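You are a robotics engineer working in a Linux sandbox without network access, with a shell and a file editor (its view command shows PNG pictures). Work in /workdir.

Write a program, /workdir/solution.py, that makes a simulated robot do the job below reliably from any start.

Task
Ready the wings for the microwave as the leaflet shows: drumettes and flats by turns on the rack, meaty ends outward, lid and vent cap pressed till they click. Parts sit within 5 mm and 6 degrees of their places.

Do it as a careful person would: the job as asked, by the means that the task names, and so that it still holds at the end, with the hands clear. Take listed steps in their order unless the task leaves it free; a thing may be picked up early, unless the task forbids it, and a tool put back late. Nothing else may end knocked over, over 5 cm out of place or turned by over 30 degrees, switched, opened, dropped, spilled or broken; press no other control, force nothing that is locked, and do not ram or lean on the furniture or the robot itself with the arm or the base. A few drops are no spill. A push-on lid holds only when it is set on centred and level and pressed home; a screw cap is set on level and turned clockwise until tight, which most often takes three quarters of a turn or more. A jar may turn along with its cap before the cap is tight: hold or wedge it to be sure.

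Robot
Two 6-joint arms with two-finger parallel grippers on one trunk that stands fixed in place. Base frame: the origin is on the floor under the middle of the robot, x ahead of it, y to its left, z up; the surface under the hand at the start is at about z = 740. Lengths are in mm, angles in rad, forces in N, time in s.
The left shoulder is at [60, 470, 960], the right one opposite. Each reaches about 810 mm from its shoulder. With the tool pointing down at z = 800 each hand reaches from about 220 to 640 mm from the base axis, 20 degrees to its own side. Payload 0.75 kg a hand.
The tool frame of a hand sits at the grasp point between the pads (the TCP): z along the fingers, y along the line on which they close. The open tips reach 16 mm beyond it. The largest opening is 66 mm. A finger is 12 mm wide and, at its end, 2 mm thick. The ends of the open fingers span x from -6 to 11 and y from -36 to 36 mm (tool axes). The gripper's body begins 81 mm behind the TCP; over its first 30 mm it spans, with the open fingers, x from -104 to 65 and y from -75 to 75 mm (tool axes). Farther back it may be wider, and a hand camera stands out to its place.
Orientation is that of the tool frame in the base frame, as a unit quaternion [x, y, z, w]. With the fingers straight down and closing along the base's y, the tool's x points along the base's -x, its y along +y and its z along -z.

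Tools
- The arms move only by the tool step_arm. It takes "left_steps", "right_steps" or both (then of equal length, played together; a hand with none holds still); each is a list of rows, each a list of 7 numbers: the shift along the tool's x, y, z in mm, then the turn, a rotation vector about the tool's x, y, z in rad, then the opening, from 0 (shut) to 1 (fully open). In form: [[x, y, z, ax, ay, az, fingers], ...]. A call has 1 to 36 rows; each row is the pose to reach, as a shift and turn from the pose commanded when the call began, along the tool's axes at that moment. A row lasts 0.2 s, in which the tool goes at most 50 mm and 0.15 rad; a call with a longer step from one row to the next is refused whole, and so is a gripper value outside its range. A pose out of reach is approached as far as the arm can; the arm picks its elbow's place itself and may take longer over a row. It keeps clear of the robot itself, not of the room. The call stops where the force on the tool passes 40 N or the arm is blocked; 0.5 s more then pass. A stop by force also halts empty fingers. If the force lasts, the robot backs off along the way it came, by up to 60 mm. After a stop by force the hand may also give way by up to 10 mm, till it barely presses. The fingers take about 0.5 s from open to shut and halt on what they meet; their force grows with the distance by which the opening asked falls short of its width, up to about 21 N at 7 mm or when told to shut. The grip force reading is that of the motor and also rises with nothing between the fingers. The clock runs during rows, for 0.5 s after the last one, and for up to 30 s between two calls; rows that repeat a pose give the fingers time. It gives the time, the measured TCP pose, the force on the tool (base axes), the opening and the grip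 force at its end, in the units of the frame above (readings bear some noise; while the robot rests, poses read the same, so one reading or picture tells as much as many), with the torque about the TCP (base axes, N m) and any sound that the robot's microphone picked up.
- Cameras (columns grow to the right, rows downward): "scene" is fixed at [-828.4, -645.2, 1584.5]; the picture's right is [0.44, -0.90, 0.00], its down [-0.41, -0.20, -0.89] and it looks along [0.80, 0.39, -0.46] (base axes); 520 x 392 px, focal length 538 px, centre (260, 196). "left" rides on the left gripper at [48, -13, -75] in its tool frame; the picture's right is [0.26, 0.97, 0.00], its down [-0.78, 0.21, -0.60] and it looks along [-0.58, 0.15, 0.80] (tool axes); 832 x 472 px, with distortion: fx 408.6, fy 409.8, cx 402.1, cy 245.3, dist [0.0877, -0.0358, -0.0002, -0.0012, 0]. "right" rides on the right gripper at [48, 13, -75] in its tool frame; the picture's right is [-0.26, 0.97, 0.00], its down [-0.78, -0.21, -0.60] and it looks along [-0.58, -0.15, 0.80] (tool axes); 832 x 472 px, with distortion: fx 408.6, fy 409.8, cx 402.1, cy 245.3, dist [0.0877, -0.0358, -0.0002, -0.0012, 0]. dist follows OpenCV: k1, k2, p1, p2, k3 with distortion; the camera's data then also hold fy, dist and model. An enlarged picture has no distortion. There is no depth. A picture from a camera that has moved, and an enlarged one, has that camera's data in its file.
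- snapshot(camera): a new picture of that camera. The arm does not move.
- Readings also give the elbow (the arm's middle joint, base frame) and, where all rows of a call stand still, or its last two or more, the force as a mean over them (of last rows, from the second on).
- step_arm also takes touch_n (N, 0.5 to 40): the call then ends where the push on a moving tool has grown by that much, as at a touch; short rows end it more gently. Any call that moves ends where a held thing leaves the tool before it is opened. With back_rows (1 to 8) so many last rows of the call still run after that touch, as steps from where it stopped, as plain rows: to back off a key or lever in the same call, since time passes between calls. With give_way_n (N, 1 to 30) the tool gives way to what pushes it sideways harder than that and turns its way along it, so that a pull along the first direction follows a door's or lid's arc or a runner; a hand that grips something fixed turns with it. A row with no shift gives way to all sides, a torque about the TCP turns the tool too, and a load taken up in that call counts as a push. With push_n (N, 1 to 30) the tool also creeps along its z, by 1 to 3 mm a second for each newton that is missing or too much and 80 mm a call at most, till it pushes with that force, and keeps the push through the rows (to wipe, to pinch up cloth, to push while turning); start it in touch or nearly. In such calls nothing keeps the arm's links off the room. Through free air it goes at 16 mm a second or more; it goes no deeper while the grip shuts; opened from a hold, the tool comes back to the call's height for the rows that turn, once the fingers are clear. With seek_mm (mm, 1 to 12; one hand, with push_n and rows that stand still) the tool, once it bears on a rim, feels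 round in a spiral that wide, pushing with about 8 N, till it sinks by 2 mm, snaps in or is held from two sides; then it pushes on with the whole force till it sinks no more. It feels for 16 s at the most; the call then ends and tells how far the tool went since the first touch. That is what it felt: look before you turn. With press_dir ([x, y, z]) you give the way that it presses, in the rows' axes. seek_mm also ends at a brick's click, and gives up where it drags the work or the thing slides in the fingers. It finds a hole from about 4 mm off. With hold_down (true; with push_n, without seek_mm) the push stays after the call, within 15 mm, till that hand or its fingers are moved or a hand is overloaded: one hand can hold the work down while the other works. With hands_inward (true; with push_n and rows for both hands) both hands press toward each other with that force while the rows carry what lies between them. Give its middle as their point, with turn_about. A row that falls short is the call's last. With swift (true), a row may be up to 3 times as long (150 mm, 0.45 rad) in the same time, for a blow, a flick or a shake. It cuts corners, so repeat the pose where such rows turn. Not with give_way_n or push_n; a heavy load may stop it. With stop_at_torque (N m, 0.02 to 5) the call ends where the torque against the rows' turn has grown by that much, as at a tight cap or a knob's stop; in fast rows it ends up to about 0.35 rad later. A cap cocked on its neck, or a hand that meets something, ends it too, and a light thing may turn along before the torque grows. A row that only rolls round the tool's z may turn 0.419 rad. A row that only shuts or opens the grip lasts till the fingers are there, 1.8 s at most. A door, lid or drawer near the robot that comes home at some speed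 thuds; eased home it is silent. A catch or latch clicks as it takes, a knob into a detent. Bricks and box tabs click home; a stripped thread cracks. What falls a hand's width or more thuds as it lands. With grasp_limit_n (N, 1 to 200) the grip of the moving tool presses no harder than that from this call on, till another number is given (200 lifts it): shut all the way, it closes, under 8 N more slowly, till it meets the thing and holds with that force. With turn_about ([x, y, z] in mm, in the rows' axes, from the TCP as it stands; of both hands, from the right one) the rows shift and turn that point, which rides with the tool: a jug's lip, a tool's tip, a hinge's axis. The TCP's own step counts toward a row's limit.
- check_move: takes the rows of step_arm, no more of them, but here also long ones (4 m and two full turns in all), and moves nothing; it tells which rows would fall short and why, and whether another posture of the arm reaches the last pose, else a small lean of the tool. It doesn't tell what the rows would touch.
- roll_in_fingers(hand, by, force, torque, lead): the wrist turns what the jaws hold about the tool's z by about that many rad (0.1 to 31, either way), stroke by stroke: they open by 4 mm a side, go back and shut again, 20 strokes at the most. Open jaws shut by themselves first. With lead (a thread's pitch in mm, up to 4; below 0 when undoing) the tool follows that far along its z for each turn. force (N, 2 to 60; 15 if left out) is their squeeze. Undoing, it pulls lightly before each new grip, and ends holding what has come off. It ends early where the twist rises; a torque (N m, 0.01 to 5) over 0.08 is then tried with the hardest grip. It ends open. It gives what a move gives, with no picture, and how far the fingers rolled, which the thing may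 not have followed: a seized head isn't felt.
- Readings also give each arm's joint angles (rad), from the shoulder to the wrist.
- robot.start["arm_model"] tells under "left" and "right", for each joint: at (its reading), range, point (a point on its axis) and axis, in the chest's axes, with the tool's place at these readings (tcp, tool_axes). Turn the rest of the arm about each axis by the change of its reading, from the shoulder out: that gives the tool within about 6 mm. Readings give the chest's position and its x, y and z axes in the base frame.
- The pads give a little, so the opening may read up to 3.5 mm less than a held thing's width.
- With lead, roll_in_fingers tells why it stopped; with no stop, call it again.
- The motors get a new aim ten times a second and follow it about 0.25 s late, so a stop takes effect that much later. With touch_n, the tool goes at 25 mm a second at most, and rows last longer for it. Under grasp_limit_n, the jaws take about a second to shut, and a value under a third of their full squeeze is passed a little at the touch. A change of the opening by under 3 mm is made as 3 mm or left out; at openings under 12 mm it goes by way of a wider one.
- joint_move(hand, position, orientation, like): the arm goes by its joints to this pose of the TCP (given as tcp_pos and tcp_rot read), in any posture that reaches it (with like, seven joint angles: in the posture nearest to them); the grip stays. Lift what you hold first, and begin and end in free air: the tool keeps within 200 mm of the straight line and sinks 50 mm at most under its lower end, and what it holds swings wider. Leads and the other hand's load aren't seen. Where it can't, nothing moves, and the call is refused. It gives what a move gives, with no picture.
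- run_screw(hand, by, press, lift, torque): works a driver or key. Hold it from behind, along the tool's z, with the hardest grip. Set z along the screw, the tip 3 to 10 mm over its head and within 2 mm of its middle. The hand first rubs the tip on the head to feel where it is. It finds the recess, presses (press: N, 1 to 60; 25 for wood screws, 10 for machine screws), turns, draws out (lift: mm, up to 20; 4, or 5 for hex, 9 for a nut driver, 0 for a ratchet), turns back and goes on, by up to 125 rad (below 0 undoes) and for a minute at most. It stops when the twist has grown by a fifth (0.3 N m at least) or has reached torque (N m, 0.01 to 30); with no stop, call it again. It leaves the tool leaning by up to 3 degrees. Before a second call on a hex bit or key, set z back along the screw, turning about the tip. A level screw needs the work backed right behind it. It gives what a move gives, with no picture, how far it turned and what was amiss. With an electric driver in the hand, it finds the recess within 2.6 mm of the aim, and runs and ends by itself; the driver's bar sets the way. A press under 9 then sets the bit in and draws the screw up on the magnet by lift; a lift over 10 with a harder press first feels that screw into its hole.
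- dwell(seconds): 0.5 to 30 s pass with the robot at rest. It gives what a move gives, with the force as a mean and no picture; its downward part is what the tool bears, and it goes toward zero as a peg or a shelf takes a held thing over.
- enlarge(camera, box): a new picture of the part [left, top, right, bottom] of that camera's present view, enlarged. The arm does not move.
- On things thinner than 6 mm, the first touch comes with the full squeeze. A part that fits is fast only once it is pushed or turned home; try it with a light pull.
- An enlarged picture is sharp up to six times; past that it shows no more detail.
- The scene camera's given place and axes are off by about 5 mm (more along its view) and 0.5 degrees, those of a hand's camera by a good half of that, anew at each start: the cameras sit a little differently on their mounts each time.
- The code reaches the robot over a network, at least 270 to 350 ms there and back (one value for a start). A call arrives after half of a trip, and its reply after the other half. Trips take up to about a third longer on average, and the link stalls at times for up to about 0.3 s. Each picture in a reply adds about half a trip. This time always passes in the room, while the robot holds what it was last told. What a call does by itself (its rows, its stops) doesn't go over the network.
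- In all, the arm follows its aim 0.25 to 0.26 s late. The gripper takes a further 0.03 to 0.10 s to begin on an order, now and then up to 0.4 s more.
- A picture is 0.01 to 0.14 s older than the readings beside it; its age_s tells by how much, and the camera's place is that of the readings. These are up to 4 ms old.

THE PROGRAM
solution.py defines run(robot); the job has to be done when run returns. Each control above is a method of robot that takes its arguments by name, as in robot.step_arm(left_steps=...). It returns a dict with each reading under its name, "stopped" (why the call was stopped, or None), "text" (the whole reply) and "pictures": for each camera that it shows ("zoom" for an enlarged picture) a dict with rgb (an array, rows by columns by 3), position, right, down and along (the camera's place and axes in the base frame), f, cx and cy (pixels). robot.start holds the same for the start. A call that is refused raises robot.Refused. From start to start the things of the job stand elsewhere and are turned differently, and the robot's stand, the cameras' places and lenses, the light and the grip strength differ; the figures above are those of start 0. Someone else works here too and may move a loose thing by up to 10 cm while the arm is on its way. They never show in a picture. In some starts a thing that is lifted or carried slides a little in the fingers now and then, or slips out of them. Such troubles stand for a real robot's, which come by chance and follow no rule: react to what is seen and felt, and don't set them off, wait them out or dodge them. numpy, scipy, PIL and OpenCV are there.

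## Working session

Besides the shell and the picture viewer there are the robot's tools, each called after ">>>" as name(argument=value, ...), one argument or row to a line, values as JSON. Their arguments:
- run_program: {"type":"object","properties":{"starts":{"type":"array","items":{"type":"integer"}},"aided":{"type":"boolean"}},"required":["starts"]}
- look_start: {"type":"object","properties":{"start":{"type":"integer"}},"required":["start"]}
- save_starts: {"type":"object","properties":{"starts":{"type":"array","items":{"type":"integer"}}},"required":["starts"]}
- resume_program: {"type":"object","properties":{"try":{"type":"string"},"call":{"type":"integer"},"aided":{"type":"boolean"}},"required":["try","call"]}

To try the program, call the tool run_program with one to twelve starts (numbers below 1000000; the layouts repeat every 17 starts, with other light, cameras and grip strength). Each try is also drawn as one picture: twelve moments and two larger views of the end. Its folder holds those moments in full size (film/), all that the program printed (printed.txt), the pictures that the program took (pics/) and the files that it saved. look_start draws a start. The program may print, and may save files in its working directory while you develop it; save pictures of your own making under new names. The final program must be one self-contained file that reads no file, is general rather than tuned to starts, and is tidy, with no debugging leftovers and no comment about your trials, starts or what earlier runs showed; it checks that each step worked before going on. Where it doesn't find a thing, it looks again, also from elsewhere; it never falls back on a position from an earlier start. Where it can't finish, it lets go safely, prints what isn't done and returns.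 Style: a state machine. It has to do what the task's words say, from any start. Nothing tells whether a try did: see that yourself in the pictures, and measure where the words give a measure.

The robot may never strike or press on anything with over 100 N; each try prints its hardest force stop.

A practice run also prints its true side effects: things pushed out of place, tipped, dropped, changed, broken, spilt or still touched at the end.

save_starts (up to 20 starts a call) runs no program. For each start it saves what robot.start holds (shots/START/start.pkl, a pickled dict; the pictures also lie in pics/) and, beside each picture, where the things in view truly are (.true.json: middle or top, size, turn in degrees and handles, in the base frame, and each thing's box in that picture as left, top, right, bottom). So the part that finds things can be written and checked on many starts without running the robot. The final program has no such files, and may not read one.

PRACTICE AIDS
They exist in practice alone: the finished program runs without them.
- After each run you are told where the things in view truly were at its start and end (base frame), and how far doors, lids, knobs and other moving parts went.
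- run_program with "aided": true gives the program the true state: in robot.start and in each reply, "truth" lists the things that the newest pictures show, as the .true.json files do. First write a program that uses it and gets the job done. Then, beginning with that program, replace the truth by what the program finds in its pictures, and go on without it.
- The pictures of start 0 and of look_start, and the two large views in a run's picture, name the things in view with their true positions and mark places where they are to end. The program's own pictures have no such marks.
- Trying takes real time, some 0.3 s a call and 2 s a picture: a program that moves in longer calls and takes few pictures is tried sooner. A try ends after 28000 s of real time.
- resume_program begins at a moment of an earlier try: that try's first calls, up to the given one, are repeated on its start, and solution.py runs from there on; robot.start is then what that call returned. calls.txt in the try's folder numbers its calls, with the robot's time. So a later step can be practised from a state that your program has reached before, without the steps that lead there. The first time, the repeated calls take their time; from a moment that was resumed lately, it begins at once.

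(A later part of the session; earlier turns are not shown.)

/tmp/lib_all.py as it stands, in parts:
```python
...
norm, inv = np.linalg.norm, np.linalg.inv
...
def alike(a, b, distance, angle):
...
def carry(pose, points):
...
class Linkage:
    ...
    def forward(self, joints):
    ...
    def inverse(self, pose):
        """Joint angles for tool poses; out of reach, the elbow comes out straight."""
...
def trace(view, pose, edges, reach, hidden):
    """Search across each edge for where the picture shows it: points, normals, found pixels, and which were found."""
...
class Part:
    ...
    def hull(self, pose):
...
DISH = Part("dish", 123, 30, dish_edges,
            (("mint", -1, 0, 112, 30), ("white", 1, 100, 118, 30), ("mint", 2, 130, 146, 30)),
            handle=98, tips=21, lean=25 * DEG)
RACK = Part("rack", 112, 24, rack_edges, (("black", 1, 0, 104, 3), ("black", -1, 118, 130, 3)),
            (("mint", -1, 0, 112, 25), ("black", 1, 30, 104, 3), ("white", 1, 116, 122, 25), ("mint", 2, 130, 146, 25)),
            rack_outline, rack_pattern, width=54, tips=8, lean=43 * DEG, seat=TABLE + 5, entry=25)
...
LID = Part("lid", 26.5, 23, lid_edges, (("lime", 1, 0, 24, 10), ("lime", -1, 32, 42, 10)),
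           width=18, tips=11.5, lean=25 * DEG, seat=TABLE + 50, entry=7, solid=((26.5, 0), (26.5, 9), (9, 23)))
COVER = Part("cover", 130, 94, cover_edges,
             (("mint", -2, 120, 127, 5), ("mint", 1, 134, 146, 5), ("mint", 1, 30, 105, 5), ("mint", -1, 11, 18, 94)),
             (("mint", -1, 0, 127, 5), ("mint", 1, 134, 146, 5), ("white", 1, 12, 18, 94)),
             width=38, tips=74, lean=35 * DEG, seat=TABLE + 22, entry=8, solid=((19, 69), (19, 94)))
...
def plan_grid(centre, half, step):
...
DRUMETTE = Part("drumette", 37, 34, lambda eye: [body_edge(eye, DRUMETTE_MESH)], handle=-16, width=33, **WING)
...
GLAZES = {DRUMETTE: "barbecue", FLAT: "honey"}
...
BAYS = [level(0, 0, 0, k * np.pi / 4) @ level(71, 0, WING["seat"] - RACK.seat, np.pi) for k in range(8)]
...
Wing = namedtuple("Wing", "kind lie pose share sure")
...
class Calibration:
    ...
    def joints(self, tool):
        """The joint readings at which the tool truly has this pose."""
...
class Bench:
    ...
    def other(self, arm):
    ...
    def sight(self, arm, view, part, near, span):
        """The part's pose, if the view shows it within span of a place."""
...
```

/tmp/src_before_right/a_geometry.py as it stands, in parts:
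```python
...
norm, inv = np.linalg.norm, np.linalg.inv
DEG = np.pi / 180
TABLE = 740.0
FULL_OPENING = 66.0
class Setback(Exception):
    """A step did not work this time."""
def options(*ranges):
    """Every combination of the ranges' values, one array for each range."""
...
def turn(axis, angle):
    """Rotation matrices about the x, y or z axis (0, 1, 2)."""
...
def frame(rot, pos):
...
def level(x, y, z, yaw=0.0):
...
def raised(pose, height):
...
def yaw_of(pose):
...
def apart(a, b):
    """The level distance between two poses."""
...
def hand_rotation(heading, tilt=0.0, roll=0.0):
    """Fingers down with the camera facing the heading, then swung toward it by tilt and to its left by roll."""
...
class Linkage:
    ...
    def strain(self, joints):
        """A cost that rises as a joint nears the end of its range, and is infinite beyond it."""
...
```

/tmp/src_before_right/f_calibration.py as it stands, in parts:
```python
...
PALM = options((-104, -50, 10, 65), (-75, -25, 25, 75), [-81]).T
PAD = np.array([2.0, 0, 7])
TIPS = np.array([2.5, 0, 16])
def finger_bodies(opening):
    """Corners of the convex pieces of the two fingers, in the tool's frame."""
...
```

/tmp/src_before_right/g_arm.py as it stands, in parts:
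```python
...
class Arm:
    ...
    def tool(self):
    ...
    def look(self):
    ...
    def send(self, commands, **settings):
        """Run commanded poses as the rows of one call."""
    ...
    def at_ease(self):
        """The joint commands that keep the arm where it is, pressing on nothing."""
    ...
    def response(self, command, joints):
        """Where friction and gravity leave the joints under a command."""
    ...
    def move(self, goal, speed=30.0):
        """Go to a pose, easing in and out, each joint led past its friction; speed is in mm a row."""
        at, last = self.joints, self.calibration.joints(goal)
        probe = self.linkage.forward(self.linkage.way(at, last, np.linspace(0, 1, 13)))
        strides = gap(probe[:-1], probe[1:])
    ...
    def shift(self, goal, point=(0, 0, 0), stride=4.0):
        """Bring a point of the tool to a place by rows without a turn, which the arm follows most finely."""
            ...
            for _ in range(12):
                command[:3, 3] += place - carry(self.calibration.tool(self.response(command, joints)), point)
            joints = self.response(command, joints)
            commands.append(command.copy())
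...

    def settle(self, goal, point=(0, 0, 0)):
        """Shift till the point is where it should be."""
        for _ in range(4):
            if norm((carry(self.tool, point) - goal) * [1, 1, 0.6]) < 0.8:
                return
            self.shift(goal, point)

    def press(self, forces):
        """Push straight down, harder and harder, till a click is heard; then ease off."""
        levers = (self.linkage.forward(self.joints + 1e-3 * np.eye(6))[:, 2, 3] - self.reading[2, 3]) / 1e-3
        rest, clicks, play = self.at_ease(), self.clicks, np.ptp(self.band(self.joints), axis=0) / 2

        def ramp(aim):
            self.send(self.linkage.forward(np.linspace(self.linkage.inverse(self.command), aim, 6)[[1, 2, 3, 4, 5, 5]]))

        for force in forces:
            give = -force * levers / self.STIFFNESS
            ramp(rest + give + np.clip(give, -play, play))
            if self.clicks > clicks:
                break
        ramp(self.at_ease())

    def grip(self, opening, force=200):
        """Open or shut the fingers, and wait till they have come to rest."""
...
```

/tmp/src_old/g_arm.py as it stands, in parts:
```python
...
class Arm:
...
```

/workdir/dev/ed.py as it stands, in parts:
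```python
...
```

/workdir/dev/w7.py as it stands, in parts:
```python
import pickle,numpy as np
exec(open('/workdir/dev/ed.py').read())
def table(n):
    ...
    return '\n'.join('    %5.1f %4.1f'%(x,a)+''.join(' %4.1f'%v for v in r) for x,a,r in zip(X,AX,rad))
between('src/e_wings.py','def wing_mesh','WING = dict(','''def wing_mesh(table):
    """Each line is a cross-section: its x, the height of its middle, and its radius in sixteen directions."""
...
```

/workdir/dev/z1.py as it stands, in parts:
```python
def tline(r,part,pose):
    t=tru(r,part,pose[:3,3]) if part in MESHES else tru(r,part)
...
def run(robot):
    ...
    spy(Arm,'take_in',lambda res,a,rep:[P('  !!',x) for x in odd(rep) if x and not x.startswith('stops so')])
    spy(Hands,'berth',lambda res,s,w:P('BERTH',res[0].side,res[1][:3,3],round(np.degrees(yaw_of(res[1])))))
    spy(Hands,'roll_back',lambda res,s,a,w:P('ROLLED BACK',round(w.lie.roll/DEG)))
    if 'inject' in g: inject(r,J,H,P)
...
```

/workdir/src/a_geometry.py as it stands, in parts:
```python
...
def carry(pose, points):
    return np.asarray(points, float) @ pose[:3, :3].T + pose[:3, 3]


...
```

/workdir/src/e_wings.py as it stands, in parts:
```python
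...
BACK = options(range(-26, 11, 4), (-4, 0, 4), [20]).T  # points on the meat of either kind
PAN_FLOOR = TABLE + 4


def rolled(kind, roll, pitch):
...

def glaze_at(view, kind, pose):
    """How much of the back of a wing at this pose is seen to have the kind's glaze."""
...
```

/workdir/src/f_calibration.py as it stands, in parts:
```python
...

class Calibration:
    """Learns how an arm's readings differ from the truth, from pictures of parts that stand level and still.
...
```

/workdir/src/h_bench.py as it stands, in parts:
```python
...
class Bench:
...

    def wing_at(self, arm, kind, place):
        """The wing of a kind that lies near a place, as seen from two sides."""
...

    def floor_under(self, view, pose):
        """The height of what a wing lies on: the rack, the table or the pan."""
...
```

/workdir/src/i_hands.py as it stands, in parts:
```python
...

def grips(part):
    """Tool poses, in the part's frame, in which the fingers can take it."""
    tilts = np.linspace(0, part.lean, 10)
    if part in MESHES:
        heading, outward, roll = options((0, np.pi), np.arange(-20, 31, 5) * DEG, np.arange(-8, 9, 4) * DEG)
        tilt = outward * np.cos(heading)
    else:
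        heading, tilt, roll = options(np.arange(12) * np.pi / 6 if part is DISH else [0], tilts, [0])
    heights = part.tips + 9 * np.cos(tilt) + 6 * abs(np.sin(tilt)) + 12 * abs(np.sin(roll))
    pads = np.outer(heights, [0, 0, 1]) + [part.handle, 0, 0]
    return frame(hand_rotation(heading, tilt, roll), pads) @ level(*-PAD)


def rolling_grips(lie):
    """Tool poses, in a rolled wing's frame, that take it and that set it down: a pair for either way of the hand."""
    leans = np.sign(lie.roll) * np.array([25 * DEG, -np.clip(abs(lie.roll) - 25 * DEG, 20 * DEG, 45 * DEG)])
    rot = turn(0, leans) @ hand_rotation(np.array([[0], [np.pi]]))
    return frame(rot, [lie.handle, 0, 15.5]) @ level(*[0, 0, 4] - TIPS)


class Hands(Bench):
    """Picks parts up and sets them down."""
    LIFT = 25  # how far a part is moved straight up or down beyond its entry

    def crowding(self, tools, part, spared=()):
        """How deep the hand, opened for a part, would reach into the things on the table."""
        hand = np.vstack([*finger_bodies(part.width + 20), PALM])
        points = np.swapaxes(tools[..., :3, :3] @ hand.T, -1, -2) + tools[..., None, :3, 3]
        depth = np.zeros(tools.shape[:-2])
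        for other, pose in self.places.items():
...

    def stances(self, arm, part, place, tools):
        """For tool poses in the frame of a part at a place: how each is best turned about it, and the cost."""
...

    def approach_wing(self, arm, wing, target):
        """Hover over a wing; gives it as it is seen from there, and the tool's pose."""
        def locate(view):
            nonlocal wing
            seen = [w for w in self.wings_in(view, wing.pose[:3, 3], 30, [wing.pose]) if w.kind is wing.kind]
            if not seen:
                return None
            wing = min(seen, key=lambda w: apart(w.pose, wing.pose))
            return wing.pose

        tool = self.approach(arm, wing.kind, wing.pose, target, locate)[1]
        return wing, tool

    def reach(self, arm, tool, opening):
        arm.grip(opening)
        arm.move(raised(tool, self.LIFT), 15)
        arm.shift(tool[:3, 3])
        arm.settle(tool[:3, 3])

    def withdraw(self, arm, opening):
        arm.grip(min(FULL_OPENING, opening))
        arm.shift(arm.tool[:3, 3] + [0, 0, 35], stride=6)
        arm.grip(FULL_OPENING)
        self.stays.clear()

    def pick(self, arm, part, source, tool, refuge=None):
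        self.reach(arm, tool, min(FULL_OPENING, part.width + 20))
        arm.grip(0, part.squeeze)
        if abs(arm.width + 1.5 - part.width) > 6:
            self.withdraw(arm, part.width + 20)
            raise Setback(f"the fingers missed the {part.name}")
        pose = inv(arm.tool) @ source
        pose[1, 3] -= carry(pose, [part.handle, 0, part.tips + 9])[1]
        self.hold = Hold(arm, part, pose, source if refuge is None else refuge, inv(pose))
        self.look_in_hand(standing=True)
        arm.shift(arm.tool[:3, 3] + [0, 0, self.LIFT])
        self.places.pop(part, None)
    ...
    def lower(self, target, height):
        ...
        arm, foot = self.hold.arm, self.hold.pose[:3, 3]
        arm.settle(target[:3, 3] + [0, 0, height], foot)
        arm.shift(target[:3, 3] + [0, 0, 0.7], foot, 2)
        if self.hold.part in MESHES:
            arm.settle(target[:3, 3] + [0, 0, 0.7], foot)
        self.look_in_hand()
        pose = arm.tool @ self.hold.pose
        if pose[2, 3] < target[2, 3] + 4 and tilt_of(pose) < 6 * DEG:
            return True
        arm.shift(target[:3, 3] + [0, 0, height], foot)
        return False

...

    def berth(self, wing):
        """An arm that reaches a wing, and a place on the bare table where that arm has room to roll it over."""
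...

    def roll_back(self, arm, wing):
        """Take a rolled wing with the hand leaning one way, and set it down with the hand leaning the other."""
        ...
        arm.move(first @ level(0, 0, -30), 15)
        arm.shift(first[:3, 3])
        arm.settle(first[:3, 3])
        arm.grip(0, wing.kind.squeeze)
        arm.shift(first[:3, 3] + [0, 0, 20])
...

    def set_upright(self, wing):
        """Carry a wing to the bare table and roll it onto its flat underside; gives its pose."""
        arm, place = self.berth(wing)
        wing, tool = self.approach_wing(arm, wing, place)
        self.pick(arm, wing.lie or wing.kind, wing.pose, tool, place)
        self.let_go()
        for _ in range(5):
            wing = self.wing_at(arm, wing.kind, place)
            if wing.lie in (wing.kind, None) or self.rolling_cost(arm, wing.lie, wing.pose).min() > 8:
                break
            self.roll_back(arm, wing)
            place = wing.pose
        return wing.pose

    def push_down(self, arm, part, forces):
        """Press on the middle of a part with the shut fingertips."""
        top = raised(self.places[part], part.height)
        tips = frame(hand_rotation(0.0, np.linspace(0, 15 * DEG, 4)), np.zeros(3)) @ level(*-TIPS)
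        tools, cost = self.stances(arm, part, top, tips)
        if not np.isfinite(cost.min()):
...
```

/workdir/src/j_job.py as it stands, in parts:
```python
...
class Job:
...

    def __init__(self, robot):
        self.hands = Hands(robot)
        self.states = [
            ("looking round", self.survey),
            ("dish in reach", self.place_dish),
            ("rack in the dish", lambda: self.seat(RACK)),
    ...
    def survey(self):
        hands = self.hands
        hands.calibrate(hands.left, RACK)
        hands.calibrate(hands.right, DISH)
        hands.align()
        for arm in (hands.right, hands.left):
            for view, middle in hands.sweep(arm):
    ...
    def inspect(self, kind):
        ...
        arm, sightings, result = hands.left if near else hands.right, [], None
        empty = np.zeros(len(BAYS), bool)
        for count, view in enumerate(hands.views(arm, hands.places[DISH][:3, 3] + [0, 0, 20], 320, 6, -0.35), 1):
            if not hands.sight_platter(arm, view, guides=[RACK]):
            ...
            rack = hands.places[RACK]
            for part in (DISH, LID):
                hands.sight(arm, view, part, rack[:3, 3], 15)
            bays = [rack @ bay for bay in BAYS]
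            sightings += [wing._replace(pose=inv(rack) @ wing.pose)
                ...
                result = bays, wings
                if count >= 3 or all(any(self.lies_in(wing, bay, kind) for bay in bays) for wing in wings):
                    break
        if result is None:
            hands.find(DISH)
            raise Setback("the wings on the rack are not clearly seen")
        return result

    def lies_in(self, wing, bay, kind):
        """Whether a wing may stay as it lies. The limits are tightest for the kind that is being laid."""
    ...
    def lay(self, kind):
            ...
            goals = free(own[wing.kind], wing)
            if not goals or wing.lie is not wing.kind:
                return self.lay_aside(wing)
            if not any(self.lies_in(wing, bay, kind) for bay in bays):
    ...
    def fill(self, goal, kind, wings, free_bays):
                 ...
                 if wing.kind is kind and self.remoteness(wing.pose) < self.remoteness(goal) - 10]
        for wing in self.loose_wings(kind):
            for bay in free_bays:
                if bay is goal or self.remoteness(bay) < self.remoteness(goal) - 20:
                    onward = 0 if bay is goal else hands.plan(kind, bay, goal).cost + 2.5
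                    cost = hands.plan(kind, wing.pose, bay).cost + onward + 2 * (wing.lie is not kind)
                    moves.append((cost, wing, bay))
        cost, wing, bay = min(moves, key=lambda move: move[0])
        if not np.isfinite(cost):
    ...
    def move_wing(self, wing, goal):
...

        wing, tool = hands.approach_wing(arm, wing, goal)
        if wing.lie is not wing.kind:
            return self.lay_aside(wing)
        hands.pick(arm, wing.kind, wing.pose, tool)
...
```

View /tmp/a.png

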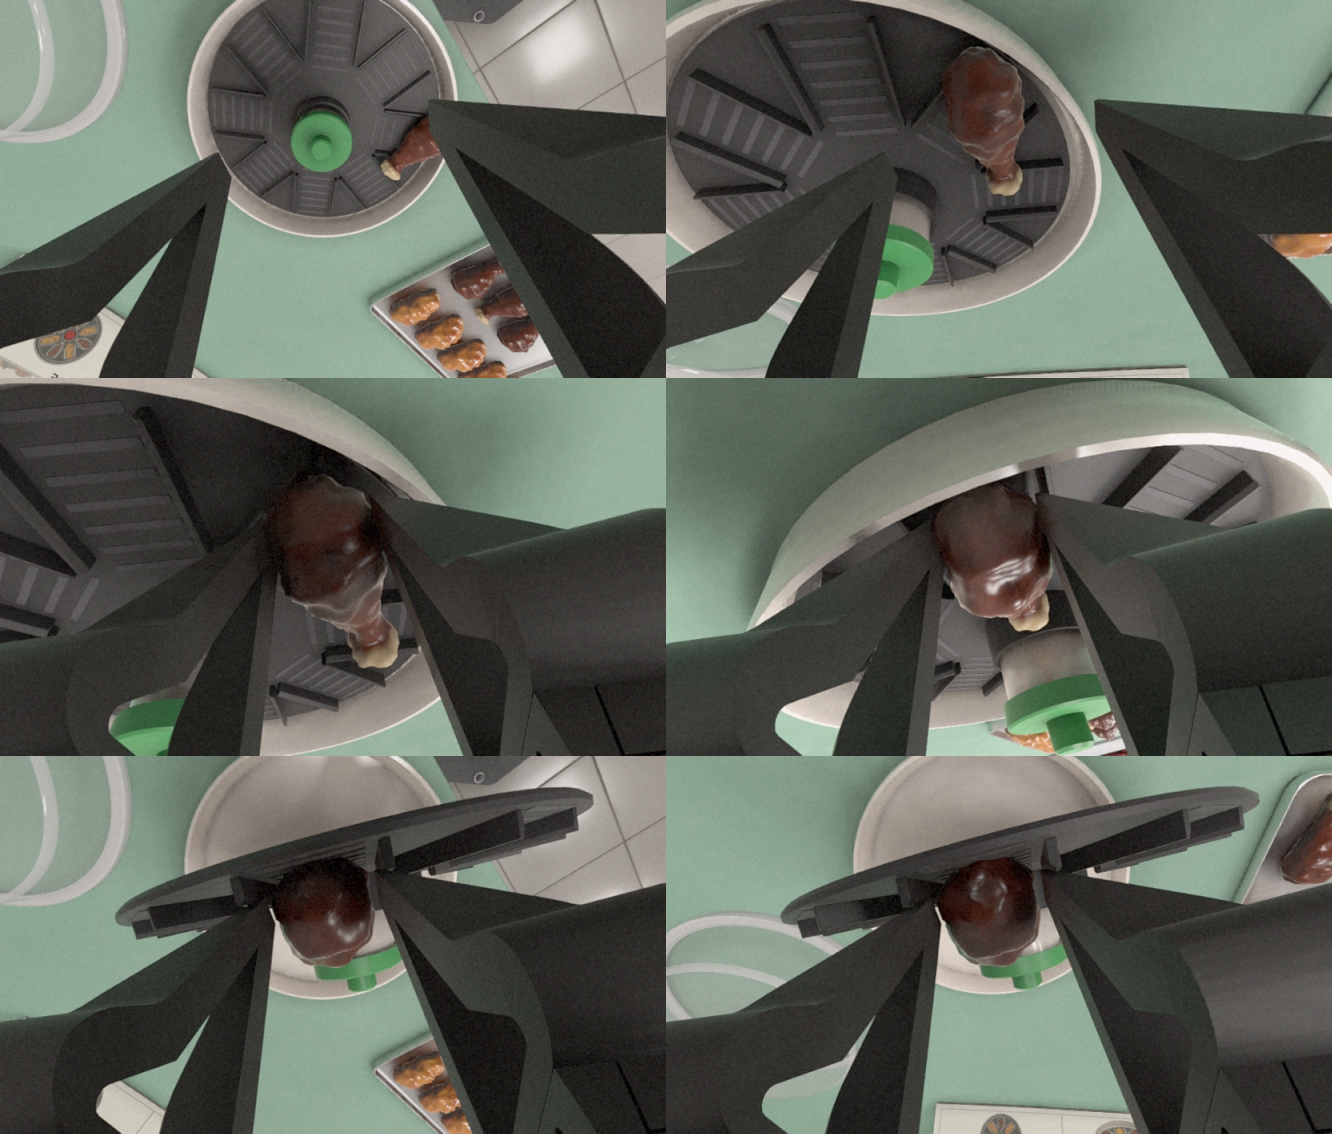

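```bash
cd /workdir; cat > /tmp/e5.py <<'E'
exec(open('/workdir/dev/ed.py').read())
# ---- arm
sub('src/g_arm.py','''        at, last = self.joints, self.calibration.joints(goal)
''','''        if not alike(self.command, self.linkage.forward(self.at_ease()), 25, 0.08):
            self.ramp(self.at_ease())
        at, last = self.joints, self.calibration.joints(goal)
''','''                command[:3, 3] += place - carry(self.calibration.tool(self.response(command, joints)), point)
''','''                miss = place - carry(self.calibration.tool(self.response(command, joints)), point)
                command[:3, 3] += miss * min(1, 3.5 / (norm(miss) + 1e-9))
''')
between('src/g_arm.py','    def settle(','    def press(','''    def settle(self, goal, point=(0, 0, 0)):
        """Shift till the point is where it should be. Gives False, and pushes no further, if something holds it off."""
        for count in range(5):
            miss = norm((carry(self.tool, point) - goal) * [1, 1, 0.6])
            if miss < 0.8:
                break
            if count and miss > 4:
                return False
            self.shift(goal, point)
        return True

    def ramp(self, aim):
        """Change the joints' commands evenly."""
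        self.send(self.linkage.forward(np.linspace(self.linkage.inverse(self.command), aim, 6)[[1, 2, 3, 4, 5, 5]]))

''')
sub('src/g_arm.py','''
        def ramp(aim):
            self.send(self.linkage.forward(np.linspace(self.linkage.inverse(self.command), aim, 6)[[1, 2, 3, 4, 5, 5]]))

''','','            ramp(rest + give','            self.ramp(rest + give','        ramp(self.at_ease())\n\n    def grip','        self.ramp(self.at_ease())\n\n    def grip')
E
python3 /tmp/e5.py; sed -n '/def move/,/def bearing/p' src/g_arm.py; cat > /tmp/q.py <<'E'
# how far does the first shift of a reach / lower usually miss?
import glob,re,numpy as np
A=[];B=[]
for f in glob.glob('/workdir/runs/02[45]*/trace.txt'):
    for l in open(f):
        m=re.search(r'(reached|lowered \w+) \[([^\]]*)\]',l)
        if m: v=np.array(m.group(2).split(),float); (A if m.group(1)=='reached' else B).append(np.linalg.norm(v[:3]*[1,1,.6]))
print(len(A),np.percentile(A,[50,90,99,100]),np.percentile(B,[50,90,99,100]))
E
python3 /tmp/q.py
```

```text
    def move(self, goal, speed=30.0):
        """Go to a pose, easing in and out, each joint led past its friction; speed is in mm a row."""
        if not alike(self.command, self.linkage.forward(self.at_ease()), 25, 0.08):
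            self.ramp(self.at_ease())
        at, last = self.joints, self.calibration.joints(goal)
        probe = self.linkage.forward(self.linkage.way(at, last, np.linspace(0, 1, 13)))
        strides = gap(probe[:-1], probe[1:])
        rows = 12 * 1.5 * max(norm(strides[:, :3], axis=1).max() / speed, norm(strides[:, 3:], axis=1).max() / 0.11)
        t = np.linspace(0, 1, int(rows) + 3)[1:]
        self.trim[:] = 0
        lead, aims = self.linkage.inverse(self.command) - at, []
        for joints in self.linkage.way(at, last, t * t * (3 - 2 * t)):
            lead = np.clip(lead + 4 * (joints - at), *self.band(joints))
            aims.append(joints + lead)
            at = joints
        for some in np.array_split(aims, 1 + len(aims) // 36):
            self.send(self.linkage.forward(some))

    def shift(self, goal, point=(0, 0, 0), stride=4.0):
        """Bring a point of the tool to a place by rows without a turn, which the arm follows most finely."""
        command, joints, commands = self.command.copy(), self.joints, []
        start = carry(self.tool, point)
        for place in np.linspace(start, goal, min(31, int(norm(goal - start) / stride) + 3))[1:]:
            for _ in range(12):
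                miss = place - carry(self.calibration.tool(self.response(command, joints)), point)
                command[:3, 3] += miss * min(1, 3.5 / (norm(miss) + 1e-9))
            joints = self.response(command, joints)
            commands.append(command.copy())
        self.send(commands + [command] * 5)
        upper_edge = self.linkage.inverse(command) > self.at_ease()
        self.trim = np.clip(self.trim + 0.7 * (joints - self.joints) * [~upper_edge, upper_edge], -0.007, 0.007)

    def settle(self, goal, point=(0, 0, 0)):
        """Shift till the point is where it should be. Gives False, and pushes no further, if something holds it off."""
        for count in range(5):
            miss = norm((carry(self.tool, point) - goal) * [1, 1, 0.6])
            if miss < 0.8:
                break
            if count and miss > 4:
                return False
            self.shift(goal, point)
        return True

    def ramp(self, aim):
        """Change the joints' commands evenly."""
        self.send(self.linkage.forward(np.linspace(self.linkage.inverse(self.command), aim, 6)[[1, 2, 3, 4, 5, 5]]))

    def press(self, forces):
        """Push straight down, harder and harder, till a click is heard; then ease off."""
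        levers = (self.linkage.forward(self.joints + 1e-3 * np.eye(6))[:, 2, 3] - self.reading[2, 3]) / 1e-3
        rest, clicks, play = self.at_ease(), self.clicks, np.ptp(self.band(self.joints), axis=0) / 2
        for force in forces:
            give = -force * levers / self.STIFFNESS
            self.ramp(rest + give + np.clip(give, -play, play))
            if self.clicks > clicks:
                break
        self.ramp(self.at_ease())

    def grip(self, opening, force=200):
        """Open or shut the fingers, and wait till they have come to rest."""
        self.opening = opening
        for _ in range(4):
            before = self.width
            self.send([self.command] * 3, grasp_limit_n=force)
            if min(abs(self.width - opening) / 6, abs(self.width - before)) < 0.5:
                return

    def bearing(self, point):
224 [0.58894471 0.77477868 2.17260779 2.47103217] [0.79290353 1.91684011 8.39415273 9.68586826]
```

```bash
cd /workdir; cat > /tmp/q.py <<'E'
import glob,re,numpy as np,pickle
A=[]
for d in glob.glob('/workdir/runs/02[45]*'):
    log,_=pickle.load(open(d+'/log.pkl','rb'))
    for l in open(d+'/trace.txt'):
        m=re.search(r'^(\d+) L\d+  reached',l)
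        if m:
            c=int(m.group(1)); h='left' if 'left_steps' in log[c][1] else 'right'; i=c
            while np.abs(np.array(log[i-1][1].get(h+'_steps',[[1]*7]))[:,3:6]).max()<1e-4: i-=1
            A.append((np.linalg.norm((np.array(log[i][2][h+'_tcp_pos'])-log[c][2][h+'_tcp_pos'])*[1,1,.6]),c-i))
A=np.array(A); print(np.percentile(A[:,0],[50,90,97,99,100]),np.bincount(A[:,1].astype(int)))
E
python3 /tmp/q.py; grep -n -B12 -A3 "missed the rack" runs/031_start33/trace.txt | cut -c1-170
```

```text
[0.39540954 1.76504149 2.18120446 2.57307307 3.15753068] [108  50  24  20  22]
41-127 L35  reached [ 0.1  -0.6   0.61 -0.09  0.1  -0.24]
42-132 L35 dragged left [-95.  55.]
43-136 L36   sight left dish [449.6  59.9 740. ] err [1.6 5.9 0. ] yaw -4.3 tilt 0.0/0 0.95/87
44-151 L40   sight right dish [448.8  58.5 740. ] err [0.8 4.5 0. ] yaw -4.3 tilt 0.0/0 0.77/71
45-156 L41   sight left dish [449.6  59.9 740. ] err [1.6 5.9 0. ] yaw -4.3 tilt 0.0/0 0.95/86
46-161 L42   sight right dish [448.8  58.3 740. ] err [0.8 4.3 0. ] yaw -4.3 tilt 0.0/0 0.77/70
47-161 L42 aligned [np.float64(-1.22), np.float64(0.67)]
48-161 L42 STATE rack in the dish cpu 9
49-166 L43   sight left rack [557.6 295.6 740. ] err [-0.4  5.6  0. ] yaw 0.4 tilt 0.0/0 0.90/533
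50-170 L44   sight left rack [557.4 295.4 740. ] err [-0.6  5.4  0. ] yaw 0.4 tilt 0.0/0 0.82/298
51-170 L44 approach left rack tool [559. 295. 764.] lean 0 q [-0.32  1.06  1.02 -0.09  1.06  0.05]
52-177 L44  reached [ 1.56 -0.49  2.46 -0.98 -1.42 -0.31]
53:181 L44 SETBACK the fingers missed the rack
54-181 L44 STATE rack in the dish cpu 10
55-185 L45   sight left rack [610.2 287.4 740. ] err [0.2 6.4 0. ] yaw 0.6 tilt 0.0/0 0.10/58 0.85/506
56-189 L46   sight left rack [609.5 287.4 740. ] err [-0.5  6.4  0. ] yaw 0.6 tilt 0.0/0 0.82/298
```

```bash
cd /workdir; cat > /tmp/e6.py <<'E'
exec(open('/workdir/dev/ed.py').read())
sub('src/g_arm.py','count and miss > 4:','count and miss > 4.5:')
sub('src/f_calibration.py','''class Calibration:''','''def fingertips(opening):
    """Points all over the tapered ends of the two fingers, in the tool's frame."""
    up, across, out, side = options(np.linspace(0, 1, 9), (-1, 0, 1), (0, 1), (-1, 1))
    return np.column_stack([TIPS[0] + across * (5.5 + 18.5 * up), side * (opening / 2 + out * (3 + 16 * up)),
                            TIPS[2] - 57 * up])


class Calibration:''')
sub('src/a_geometry.py','''    return np.asarray(points, float) @ pose[:3, :3].T + pose[:3, 3]
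''','''    """Points given in the frame of a pose, or of each of several poses, in the base frame."""
    origin = pose[:3, 3] if pose.ndim == 2 else pose[..., None, :3, 3]
    return np.asarray(points, float) @ np.swapaxes(pose[..., :3, :3], -1, -2) + origin
''')
between('src/h_bench.py','    def wing_at(','    def floor_under','''    def wings_near(self, arm, kind, place):
        """The wing of a kind that lies nearest to a place, and those around it, as seen from two sides."""
        sightings = []
        for view in self.views(arm, place[:3, 3] + [0, 0, 15], 240, 2):
            if apart(place, self.places[DISH]) < 200:
                self.sight_platter(arm, view, 30, (RACK, DISH))
            sightings += self.wings_in(view, place[:3, 3], 80)
        wings = sorted(consensus(sightings), key=lambda wing: (wing.kind is not kind, apart(wing.pose, place)))
        if not wings or wings[0].kind is not kind:
            raise Setback(f"the {kind.name} is no longer where it was")
        return wings[0], wings[1:]

''')
sub('src/e_wings.py','''def glaze_at(''','''def depth_in(wing, points):
    """How deep points lie in a wing, seen from above."""
    mesh = MESHES[wing.lie or wing.kind]
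    x, y, z = np.moveaxis(carry(inv(wing.pose), points), -1, 0)
    low, high = (np.interp(x, mesh[:, 0, 0], side) for side in (mesh[..., 1].min(axis=1), mesh[..., 1].max(axis=1)))
    return np.min([y - low, high - y, wing.kind.radius - abs(x), wing.kind.height - z], axis=0)


def glaze_at(''')
between('src/i_hands.py','def grips(','def rolling_grips','''def grips(part):
    """Tool poses, in the part's frame, in which the fingers can take it."""
    tilts = np.linspace(0, part.lean, 10)
    if part in MESHES:
        heading, outward, roll = options((0, np.pi), np.arange(-20, 31, 5) * DEG, np.arange(-8, 9, 4) * DEG)
        tilt = outward * np.cos(heading)
    else:
        heading, tilt, roll = options(np.arange(12) * np.pi / 6 if part is DISH else [0], tilts, [0])
    heights = part.tips + 9 * np.cos(tilt) + 6 * abs(np.sin(tilt)) + 12 * abs(np.sin(roll))
    pads = np.outer(heights, [0, 0, 1]) + [part.handle, 0, 0]
    return frame(hand_rotation(heading, tilt, roll), pads) @ level(*-PAD)


def cramped_grips(kind):
    """More ways to take a wing, for where the usual ones have no room, and how unusual each is."""
    along, across, yaw, heading, tilt, roll = options((-6, 0, 7, 14), (-4, 0, 4), (-0.3, 0, 0.3), (0, np.pi),
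                                                      np.arange(-30, 31, 10) * DEG, (-0.2, -0.1, 0, 0.1, 0.2))
    heights = kind.tips - 1 + 6 * abs(np.sin(tilt)) + 24 * abs(np.sin(roll))
    tips = np.column_stack([kind.handle + along, across, heights])
    oddness = abs(along - 2) / 12 + abs(across) / 10 + 2 * abs(yaw) + 2 * tilt ** 2 + 3 * abs(roll)
    return frame(hand_rotation(heading + yaw, tilt, roll), tips) @ level(*-TIPS), oddness


''')
sub('src/i_hands.py','''        hand = np.vstack([*finger_bodies(part.width + 20), PALM])
        points = np.swapaxes(tools[..., :3, :3] @ hand.T, -1, -2) + tools[..., None, :3, 3]
''','''        points = carry(tools, np.vstack([*finger_bodies(part.width + 20), PALM]))
''','''    def stances(''','''    def obstruction(self, tools, opening, wing, others):
        """How deep the fingers, opened around a wing, would reach into the lid, the dish's wall or other wings."""
        points = carry(tools, fingertips(opening))
        radius, z = norm(points[..., :2] - self.places[DISH][:2, 3], axis=-1), points[..., 2]
        inside = apart(wing.pose, self.places[DISH]) < DISH.radius
        depths = [np.minimum(LID.radius + 3 - radius, LID.seat + 12 - z),
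                  np.minimum(12 - radius, LID.seat + LID.height + 3 - z),
                  np.minimum(radius - 115 if inside else 126 - radius, TABLE + DISH.height + 2 - z)]
        return np.max(depths + [depth_in(other, points) for other in others], axis=(0, -1)).clip(0)

    def stances(''')
between('src/i_hands.py','    def approach_wing(','        arm.grip(0, part.squeeze)\n        if abs','''    def approach_wing(self, arm, wing, target):
        """Hover over a wing; gives it as it is seen from there, the tool's pose, and whether it can be taken so."""
        others = []

        def locate(view):
            nonlocal wing, others
            seen = sorted(self.wings_in(view, wing.pose[:3, 3], 50, [wing.pose]), key=lambda w: apart(w.pose, wing.pose))
            if not seen or seen[0].kind is not wing.kind or apart(seen[0].pose, wing.pose) > 45:
                return None
            wing, *others = seen
            return wing.pose

        tool = self.approach(arm, wing.kind, wing.pose, target, locate)[1]
        return wing, tool, wing.lie is wing.kind and self.obstruction(tool, wing.kind.width + 20, wing, others) < 4

    def reach(self, arm, tool, opening):
        arm.grip(opening)
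        arm.move(raised(tool, self.LIFT), 15)
        if not arm.settle(tool[:3, 3]):
            raise Setback("something is in the way of the fingers")

    def withdraw(self, arm, opening):
        """Open the fingers and rise. Fingers that jam as they open would lift what they press on, so they rise shut."""
        for _ in range(3):
            arm.grip(min(FULL_OPENING, opening))
            if arm.width > arm.opening - 5:
                break
            arm.grip(0, WING["squeeze"])
            arm.shift(arm.tool[:3, 3] + [0, 0, 5])
        arm.shift(arm.tool[:3, 3] + [0, 0, 35], stride=6)
        arm.grip(FULL_OPENING)
        self.stays.clear()

    def pick(self, arm, part, source, tool, refuge=None, play=20):
        self.reach(arm, tool, min(FULL_OPENING, part.width + play))
''')
sub('src/i_hands.py','''            self.withdraw(arm, part.width + 20)
''','''            self.withdraw(arm, part.width + play)
''','''        arm.settle(target[:3, 3] + [0, 0, height], foot)
        arm.shift(target[:3, 3] + [0, 0, 0.7], foot, 2)
        if self.hold.part in MESHES:
            arm.settle(target[:3, 3] + [0, 0, 0.7], foot)
''','''        arm.settle(target[:3, 3] + [0, 0, height], foot)
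        goal = target[:3, 3] + [0, 0, 0.7]
        if self.hold.part in MESHES:
            tips = carry(arm.tool, fingertips(arm.width))[:, 2].min() - carry(arm.tool, foot)[2]
            target = raised(target, max(0, RAILS + 2 - goal[2] - tips))
            goal = target[:3, 3] + [0, 0, 0.7]
            arm.settle(goal, foot, 2)
        else:
            arm.shift(goal, foot, 2)
''')
sub('src/g_arm.py','def settle(self, goal, point=(0, 0, 0)):','def settle(self, goal, point=(0, 0, 0), stride=4.0):','            self.shift(goal, point)\n','            self.shift(goal, point, stride)\n')
sub('src/e_wings.py','''PAN_FLOOR = TABLE + 4
''','''PAN_FLOOR = TABLE + 4
RAILS = RACK.seat + 11  # the top of the rails on either side of a bay
''')
between('src/i_hands.py','    def berth(','    def roll_back','''    def berths(self, arm, wing):
        """Places on the bare table where an arm can roll a wing over, and what it costs at each."""
        middle = np.array([430, 0.7 * arm.linkage.shoulder[1], TABLE])
        grid = plan_grid(middle, 360, 5.0)
        room = self.clearance(list(self.views(arm, middle, 450)), grid, wing.kind.hull(wing.pose))[::6, ::6]
        places = frame(turn(2, np.arange(12) * np.pi / 6), grid[::6, ::6][room > 65, None] + [0, 0, TABLE])
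        cost = np.max([self.rolling_cost(arm, lie, places).min(axis=-1) for lie in LIES[wing.kind][3:5]], axis=0)
        cost += np.maximum(0, 140 - room[room > 65, None]) / 20 + apart(places, wing.pose) / 500
        return places[cost < 8], cost[cost < 8]

    def cramped_plan(self, arm, wing, others):
        """The grip on a wing that keeps best clear of what is around it. Chance varies it from try to try."""
        tools, oddness = cramped_grips(wing.kind)
        tools, opening = wing.pose @ tools, wing.kind.width + self.CRAMPED_PLAY
        cost = np.maximum(arm.strain(tools), arm.strain(raised(tools, 40))) + oddness + self.chance.random(len(tools)) / 2
        cost += self.obstruction(tools, opening, wing, others)
        cost += 0.5 * depth_in(wing, carry(tools, fingertips(opening))).max(axis=-1).clip(-2) + (arm is self.right)
        return Plan(cost.min(), arm, tools[cost.argmin()])

''')
between('src/i_hands.py','    def set_upright(','            if wing.lie in','''    def set_upright(self, wing):
        """Carry a wing to the bare table and roll it onto its flat underside; gives its pose."""
        arm = min((self.cramped_plan(arm, wing, []) for arm in self.arms), key=lambda plan: plan.cost).arm
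        places, cost = self.berths(arm, wing)
        wing, others = self.wings_near(arm, wing.kind, wing.pose)
        effort, _, tool = self.cramped_plan(arm, wing, others)
        tools = places @ inv(wing.pose) @ tool
        cost += effort + np.maximum(arm.strain(tools), arm.strain(raised(tools, 40)))
        if not np.isfinite(cost).any():
            raise Setback(f"the {wing.kind.name} cannot be taken aside")
        place = places[cost.argmin()]
        arm.travel(arm.aloft(raised(tool, 60), 0))
        if glaze_at(arm.look(), wing.kind, wing.pose) < 0.3:
            raise Setback(f"the {wing.kind.name} is no longer where it was")
        self.pick(arm, wing.lie or wing.kind, wing.pose, tool, place, self.CRAMPED_PLAY)
        self.let_go()
        for _ in range(5):
            wing = self.wings_near(arm, wing.kind, place)[0]
''')
sub('src/i_hands.py','''beyond its entry
''','''beyond its entry
    CRAMPED_PLAY = 14  # how much wider than a wing the fingers open where there is little room
    chance = np.random.default_rng(0)
''','''        arm.shift(first[:3, 3])
        arm.settle(first[:3, 3])
''','''        arm.settle(first[:3, 3])
''')
sub('src/j_job.py','''        wing, tool = hands.approach_wing(arm, wing, goal)
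        if wing.lie is not wing.kind:
''','''        wing, tool, ready = hands.approach_wing(arm, wing, goal)
        if not ready:
''','''            if not goals or wing.lie is not wing.kind:
''','''            if not goals or wing.lie is not wing.kind or not any(alike(wing.pose, bay, 12, 0.25) for bay in bays):
''')
sub('dev/z1.py',"""    spy(Hands,'berth',lambda res,s,w:P('BERTH',res[0].side,res[1][:3,3],round(np.degrees(yaw_of(res[1])))))
""","""    spy(Hands,'berths',lambda res,s,a,w:P('BERTHS',a.side,len(res[1])))
    spy(Hands,'cramped_plan',lambda res,s,a,w,o:P('CRAMPED',a.side,'%.1f'%res.cost,'obstr %.1f'%s.obstruction(res.tool,w.kind.width+14,w,o),(inv(w.pose)@res.tool)[:3,3],res.tool[:3,2],len(o)))
    spy(Hands,'approach_wing',lambda res,s,*a:P('  ready',res[2],'%.1f'%s.obstruction(res[1],res[0].kind.width+20,res[0],[])))
""")
s=open('dev/z7.py').read(); open('dev/z7.py','w').write(s[:s.index('def tline')]+open('dev/z1.py').read())
E
python3 /tmp/e6.py; sed -n '/def lower/,/def release/p' src/i_hands.py;  dev/mk.sh z7.py; awk 'length>120{print FILENAME": "FNR}' src/*.py
```

```text
    def lower(self, target, height):
        """Let the held part down from straight above; if it lands on something higher, lift it again."""
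        arm, foot = self.hold.arm, self.hold.pose[:3, 3]
        arm.settle(target[:3, 3] + [0, 0, height], foot)
        goal = target[:3, 3] + [0, 0, 0.7]
        if self.hold.part in MESHES:
            tips = carry(arm.tool, fingertips(arm.width))[:, 2].min() - carry(arm.tool, foot)[2]
            target = raised(target, max(0, RAILS + 2 - goal[2] - tips))
            goal = target[:3, 3] + [0, 0, 0.7]
            arm.settle(goal, foot, 2)
        else:
            arm.shift(goal, foot, 2)
        self.look_in_hand()
        pose = arm.tool @ self.hold.pose
        if pose[2, 3] < target[2, 3] + 4 and tilt_of(pose) < 6 * DEG:
            return True
        arm.shift(target[:3, 3] + [0, 0, height], foot)
        return False

    def release(self):
1940 solution.py
src/i_hands.py: 110
src/i_hands.py: 283
```

```bash
cd /workdir; cat > /tmp/e7.py <<'E'
exec(open('/workdir/dev/ed.py').read())
sub('src/i_hands.py','''        if not arm.settle(tool[:3, 3]):
            raise''','''        if not arm.settle(tool[:3, 3]):
            self.withdraw(arm, opening)
            raise''','''            seen = sorted(self.wings_in(view, wing.pose[:3, 3], 50, [wing.pose]), key=lambda w: apart(w.pose, wing.pose))
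''','''            seen = self.wings_in(view, wing.pose[:3, 3], 50, [wing.pose])
            seen.sort(key=lambda other: apart(other.pose, wing.pose))
''','''        cost = np.maximum(arm.strain(tools), arm.strain(raised(tools, 40))) + oddness + self.chance.random(len(tools)) / 2
        cost += self.obstruction(tools, opening, wing, others)
        cost += 0.5 * depth_in(wing, carry(tools, fingertips(opening))).max(axis=-1).clip(-2) + (arm is self.right)
''','''        cost = np.maximum(arm.strain(tools), arm.strain(raised(tools, 40))) + (arm is self.right)
        cost += self.obstruction(tools, opening, wing, others) + oddness + self.chance.random(len(tools)) / 2
        cost += depth_in(wing, carry(tools, fingertips(opening))).max(axis=-1).clip(-2) / 2
''','''    chance = np.random.default_rng(0)
''','''
    def __init__(self, robot):
        super().__init__(robot)
        self.chance = np.random.default_rng(0)
''')
sub('src/j_job.py','''                if bay is goal or self.remoteness(bay) < self.remoteness(goal) - 20:
                    onward = 0 if bay is goal else hands.plan(kind, bay, goal).cost + 2.5
                    cost = hands.plan(kind, wing.pose, bay).cost + onward + 2 * (wing.lie is not kind)
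                    moves.append((cost, wing, bay))
''','''                moves.append((hands.plan(kind, wing.pose, bay).cost + more + 2 * (wing.lie is not kind), wing, bay))
''','''            for bay in free_bays:
''','''            for bay, more in zip(free_bays, onward):
''','''        for wing in self.loose_wings(kind):
''','''        onward = [0 if bay is goal else hands.plan(kind, bay, goal).cost + 2.5
                  + 10 * (self.remoteness(bay) > self.remoteness(goal) - 20) for bay in free_bays]
        for wing in self.loose_wings(kind):
''','''            for part in (DISH, LID):
                hands.sight(arm, view, part, rack[:3, 3], 15)
''','''            hands.sight(arm, view, DISH, rack[:3, 3], 15)
            lid_on |= hands.sight(arm, view, LID, rack[:3, 3], 15) is not None
''','''        empty = np.zeros(len(BAYS), bool)
''','''        empty, lid_on = np.zeros(len(BAYS), bool), False
''','''                if count >= 3 or all(any(self.lies_in(wing, bay, kind) for bay in bays) for wing in wings):
''','''                if count >= 3 or lid_on and all(any(self.lies_in(w, bay, kind) for bay in bays) for w in wings):
''','''            raise Setback("the wings on the rack are not clearly seen")
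''','''            raise Setback("the wings on the rack are not clearly seen")
        if not lid_on:
            self.seat(LID)
''','''        hands = self.hands
        bays, wings = self.inspect(kind)
''','''        hands = self.hands
        if LID not in hands.platter:
            self.seat(LID)
        bays, wings = self.inspect(kind)
''')
E
python3 /tmp/e7.py; dev/mk.sh z7.py; awk 'length>120{print FILENAME": "FNR}' src/*.py
cat > /tmp/q.py <<'E'
exec(open('/workdir/dev/dv.py').read())
import time
R=Run('031_start33')
class Rb: start=R.start
H=Hands(Rb); H.places={DISH:level(375,8,740),COVER:level(520,-400,740)}
for p,y in (((327,-8),137),((375-92*.6,8+92*.8),9),((375,8-71),90),((375+43,8),90),((375+95,8),90)):
  w=Wing(DRUMETTE,DRUMETTE,level(*p,749,y*DEG),1,1)
  for a in H.arms:
    t=time.time(); r=H.cramped_plan(a,w,[]); print(p,a.side,'%.1f'%r.cost,'%.1f'%H.obstruction(r.tool,47,w,[]),carry(inv(w.pose)@r.tool,TIPS),(inv(w.pose)@r.tool)[:3,2],'%.2fs'%(time.time()-t))
for kind in GLAZES:
  bays=[level(375,8,745)@b for b in BAYS]; w=Wing(kind,kind,bays[0],1,1); o=[Wing(k,k,bays[i],1,1) for k in GLAZES for i in (1,7)]
  print(kind.name,H.obstruction(bays[0]@grips(kind),53,w,o).reshape(2,11,5)[0].T)
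E
python3 /tmp/q.py
```

```text
1948 solution.py
(327, -8) left 0.9 0.0 [-2.    0.   12.05] [-0.33 -0.1  -0.94] 0.15s
(327, -8) right 2.0 0.0 [-2.    0.   12.05] [-0.33 -0.1  -0.94] 0.06s
(319.8, 81.60000000000001) left 0.8 0.0 [-9.   -4.   16.82] [-0.34  0.2  -0.92] 0.06s
(319.8, 81.60000000000001) right 2.2 0.0 [-9.   -4.   15.81] [-0.1   0.24 -0.97] 0.06s
(375, -63) left -0.2 0.0 [-16.    -0.    14.45] [-0.34 -0.1  -0.93] 0.06s
(375, -63) right 0.4 0.0 [-16.  -0.  10.] [ 0.  0. -1.] 0.06s
(418, 8) left 9.8 5.3 [-22.    -4.    17.77] [-0.41  0.33 -0.85] 0.06s
(418, 8) right 1.9 0.0 [-22.     0.    14.45] [ 0.3   0.2  -0.93] 0.06s
(470, 8) left 2.0 0.3 [-9.    4.   16.82] [-0.26 -0.29 -0.92] 0.06s
(470, 8) right 4.6 3.5 [-16.     0.    15.81] [ 0.17 -0.2  -0.97] 0.06s
drumette [[0. 0. 0. 0. 0. 0. 0. 0. 0. 0. 0.]
 [0. 0. 0. 0. 0. 0. 0. 0. 0. 0. 0.]
 [0. 0. 0. 0. 0. 0. 0. 0. 0. 0. 0.]
 [0. 0. 0. 0. 0. 0. 0. 0. 0. 0. 0.]
 [0. 0. 0. 0. 0. 0. 0. 0. 0. 0. 0.]]
flat [[0. 0. 0. 0. 0. 0. 0. 0. 0. 0. 0.]
 [0. 0. 0. 0. 0. 0. 0. 0. 0. 0. 0.]
 [0. 0. 0. 0. 0. 0. 0. 0. 0. 0. 0.]
 [0. 0. 0. 0. 0. 0. 0. 0. 0. 0. 0.]
 [0. 0. 0. 0. 0. 0. 0. 0. 0. 0. 0.]]
```

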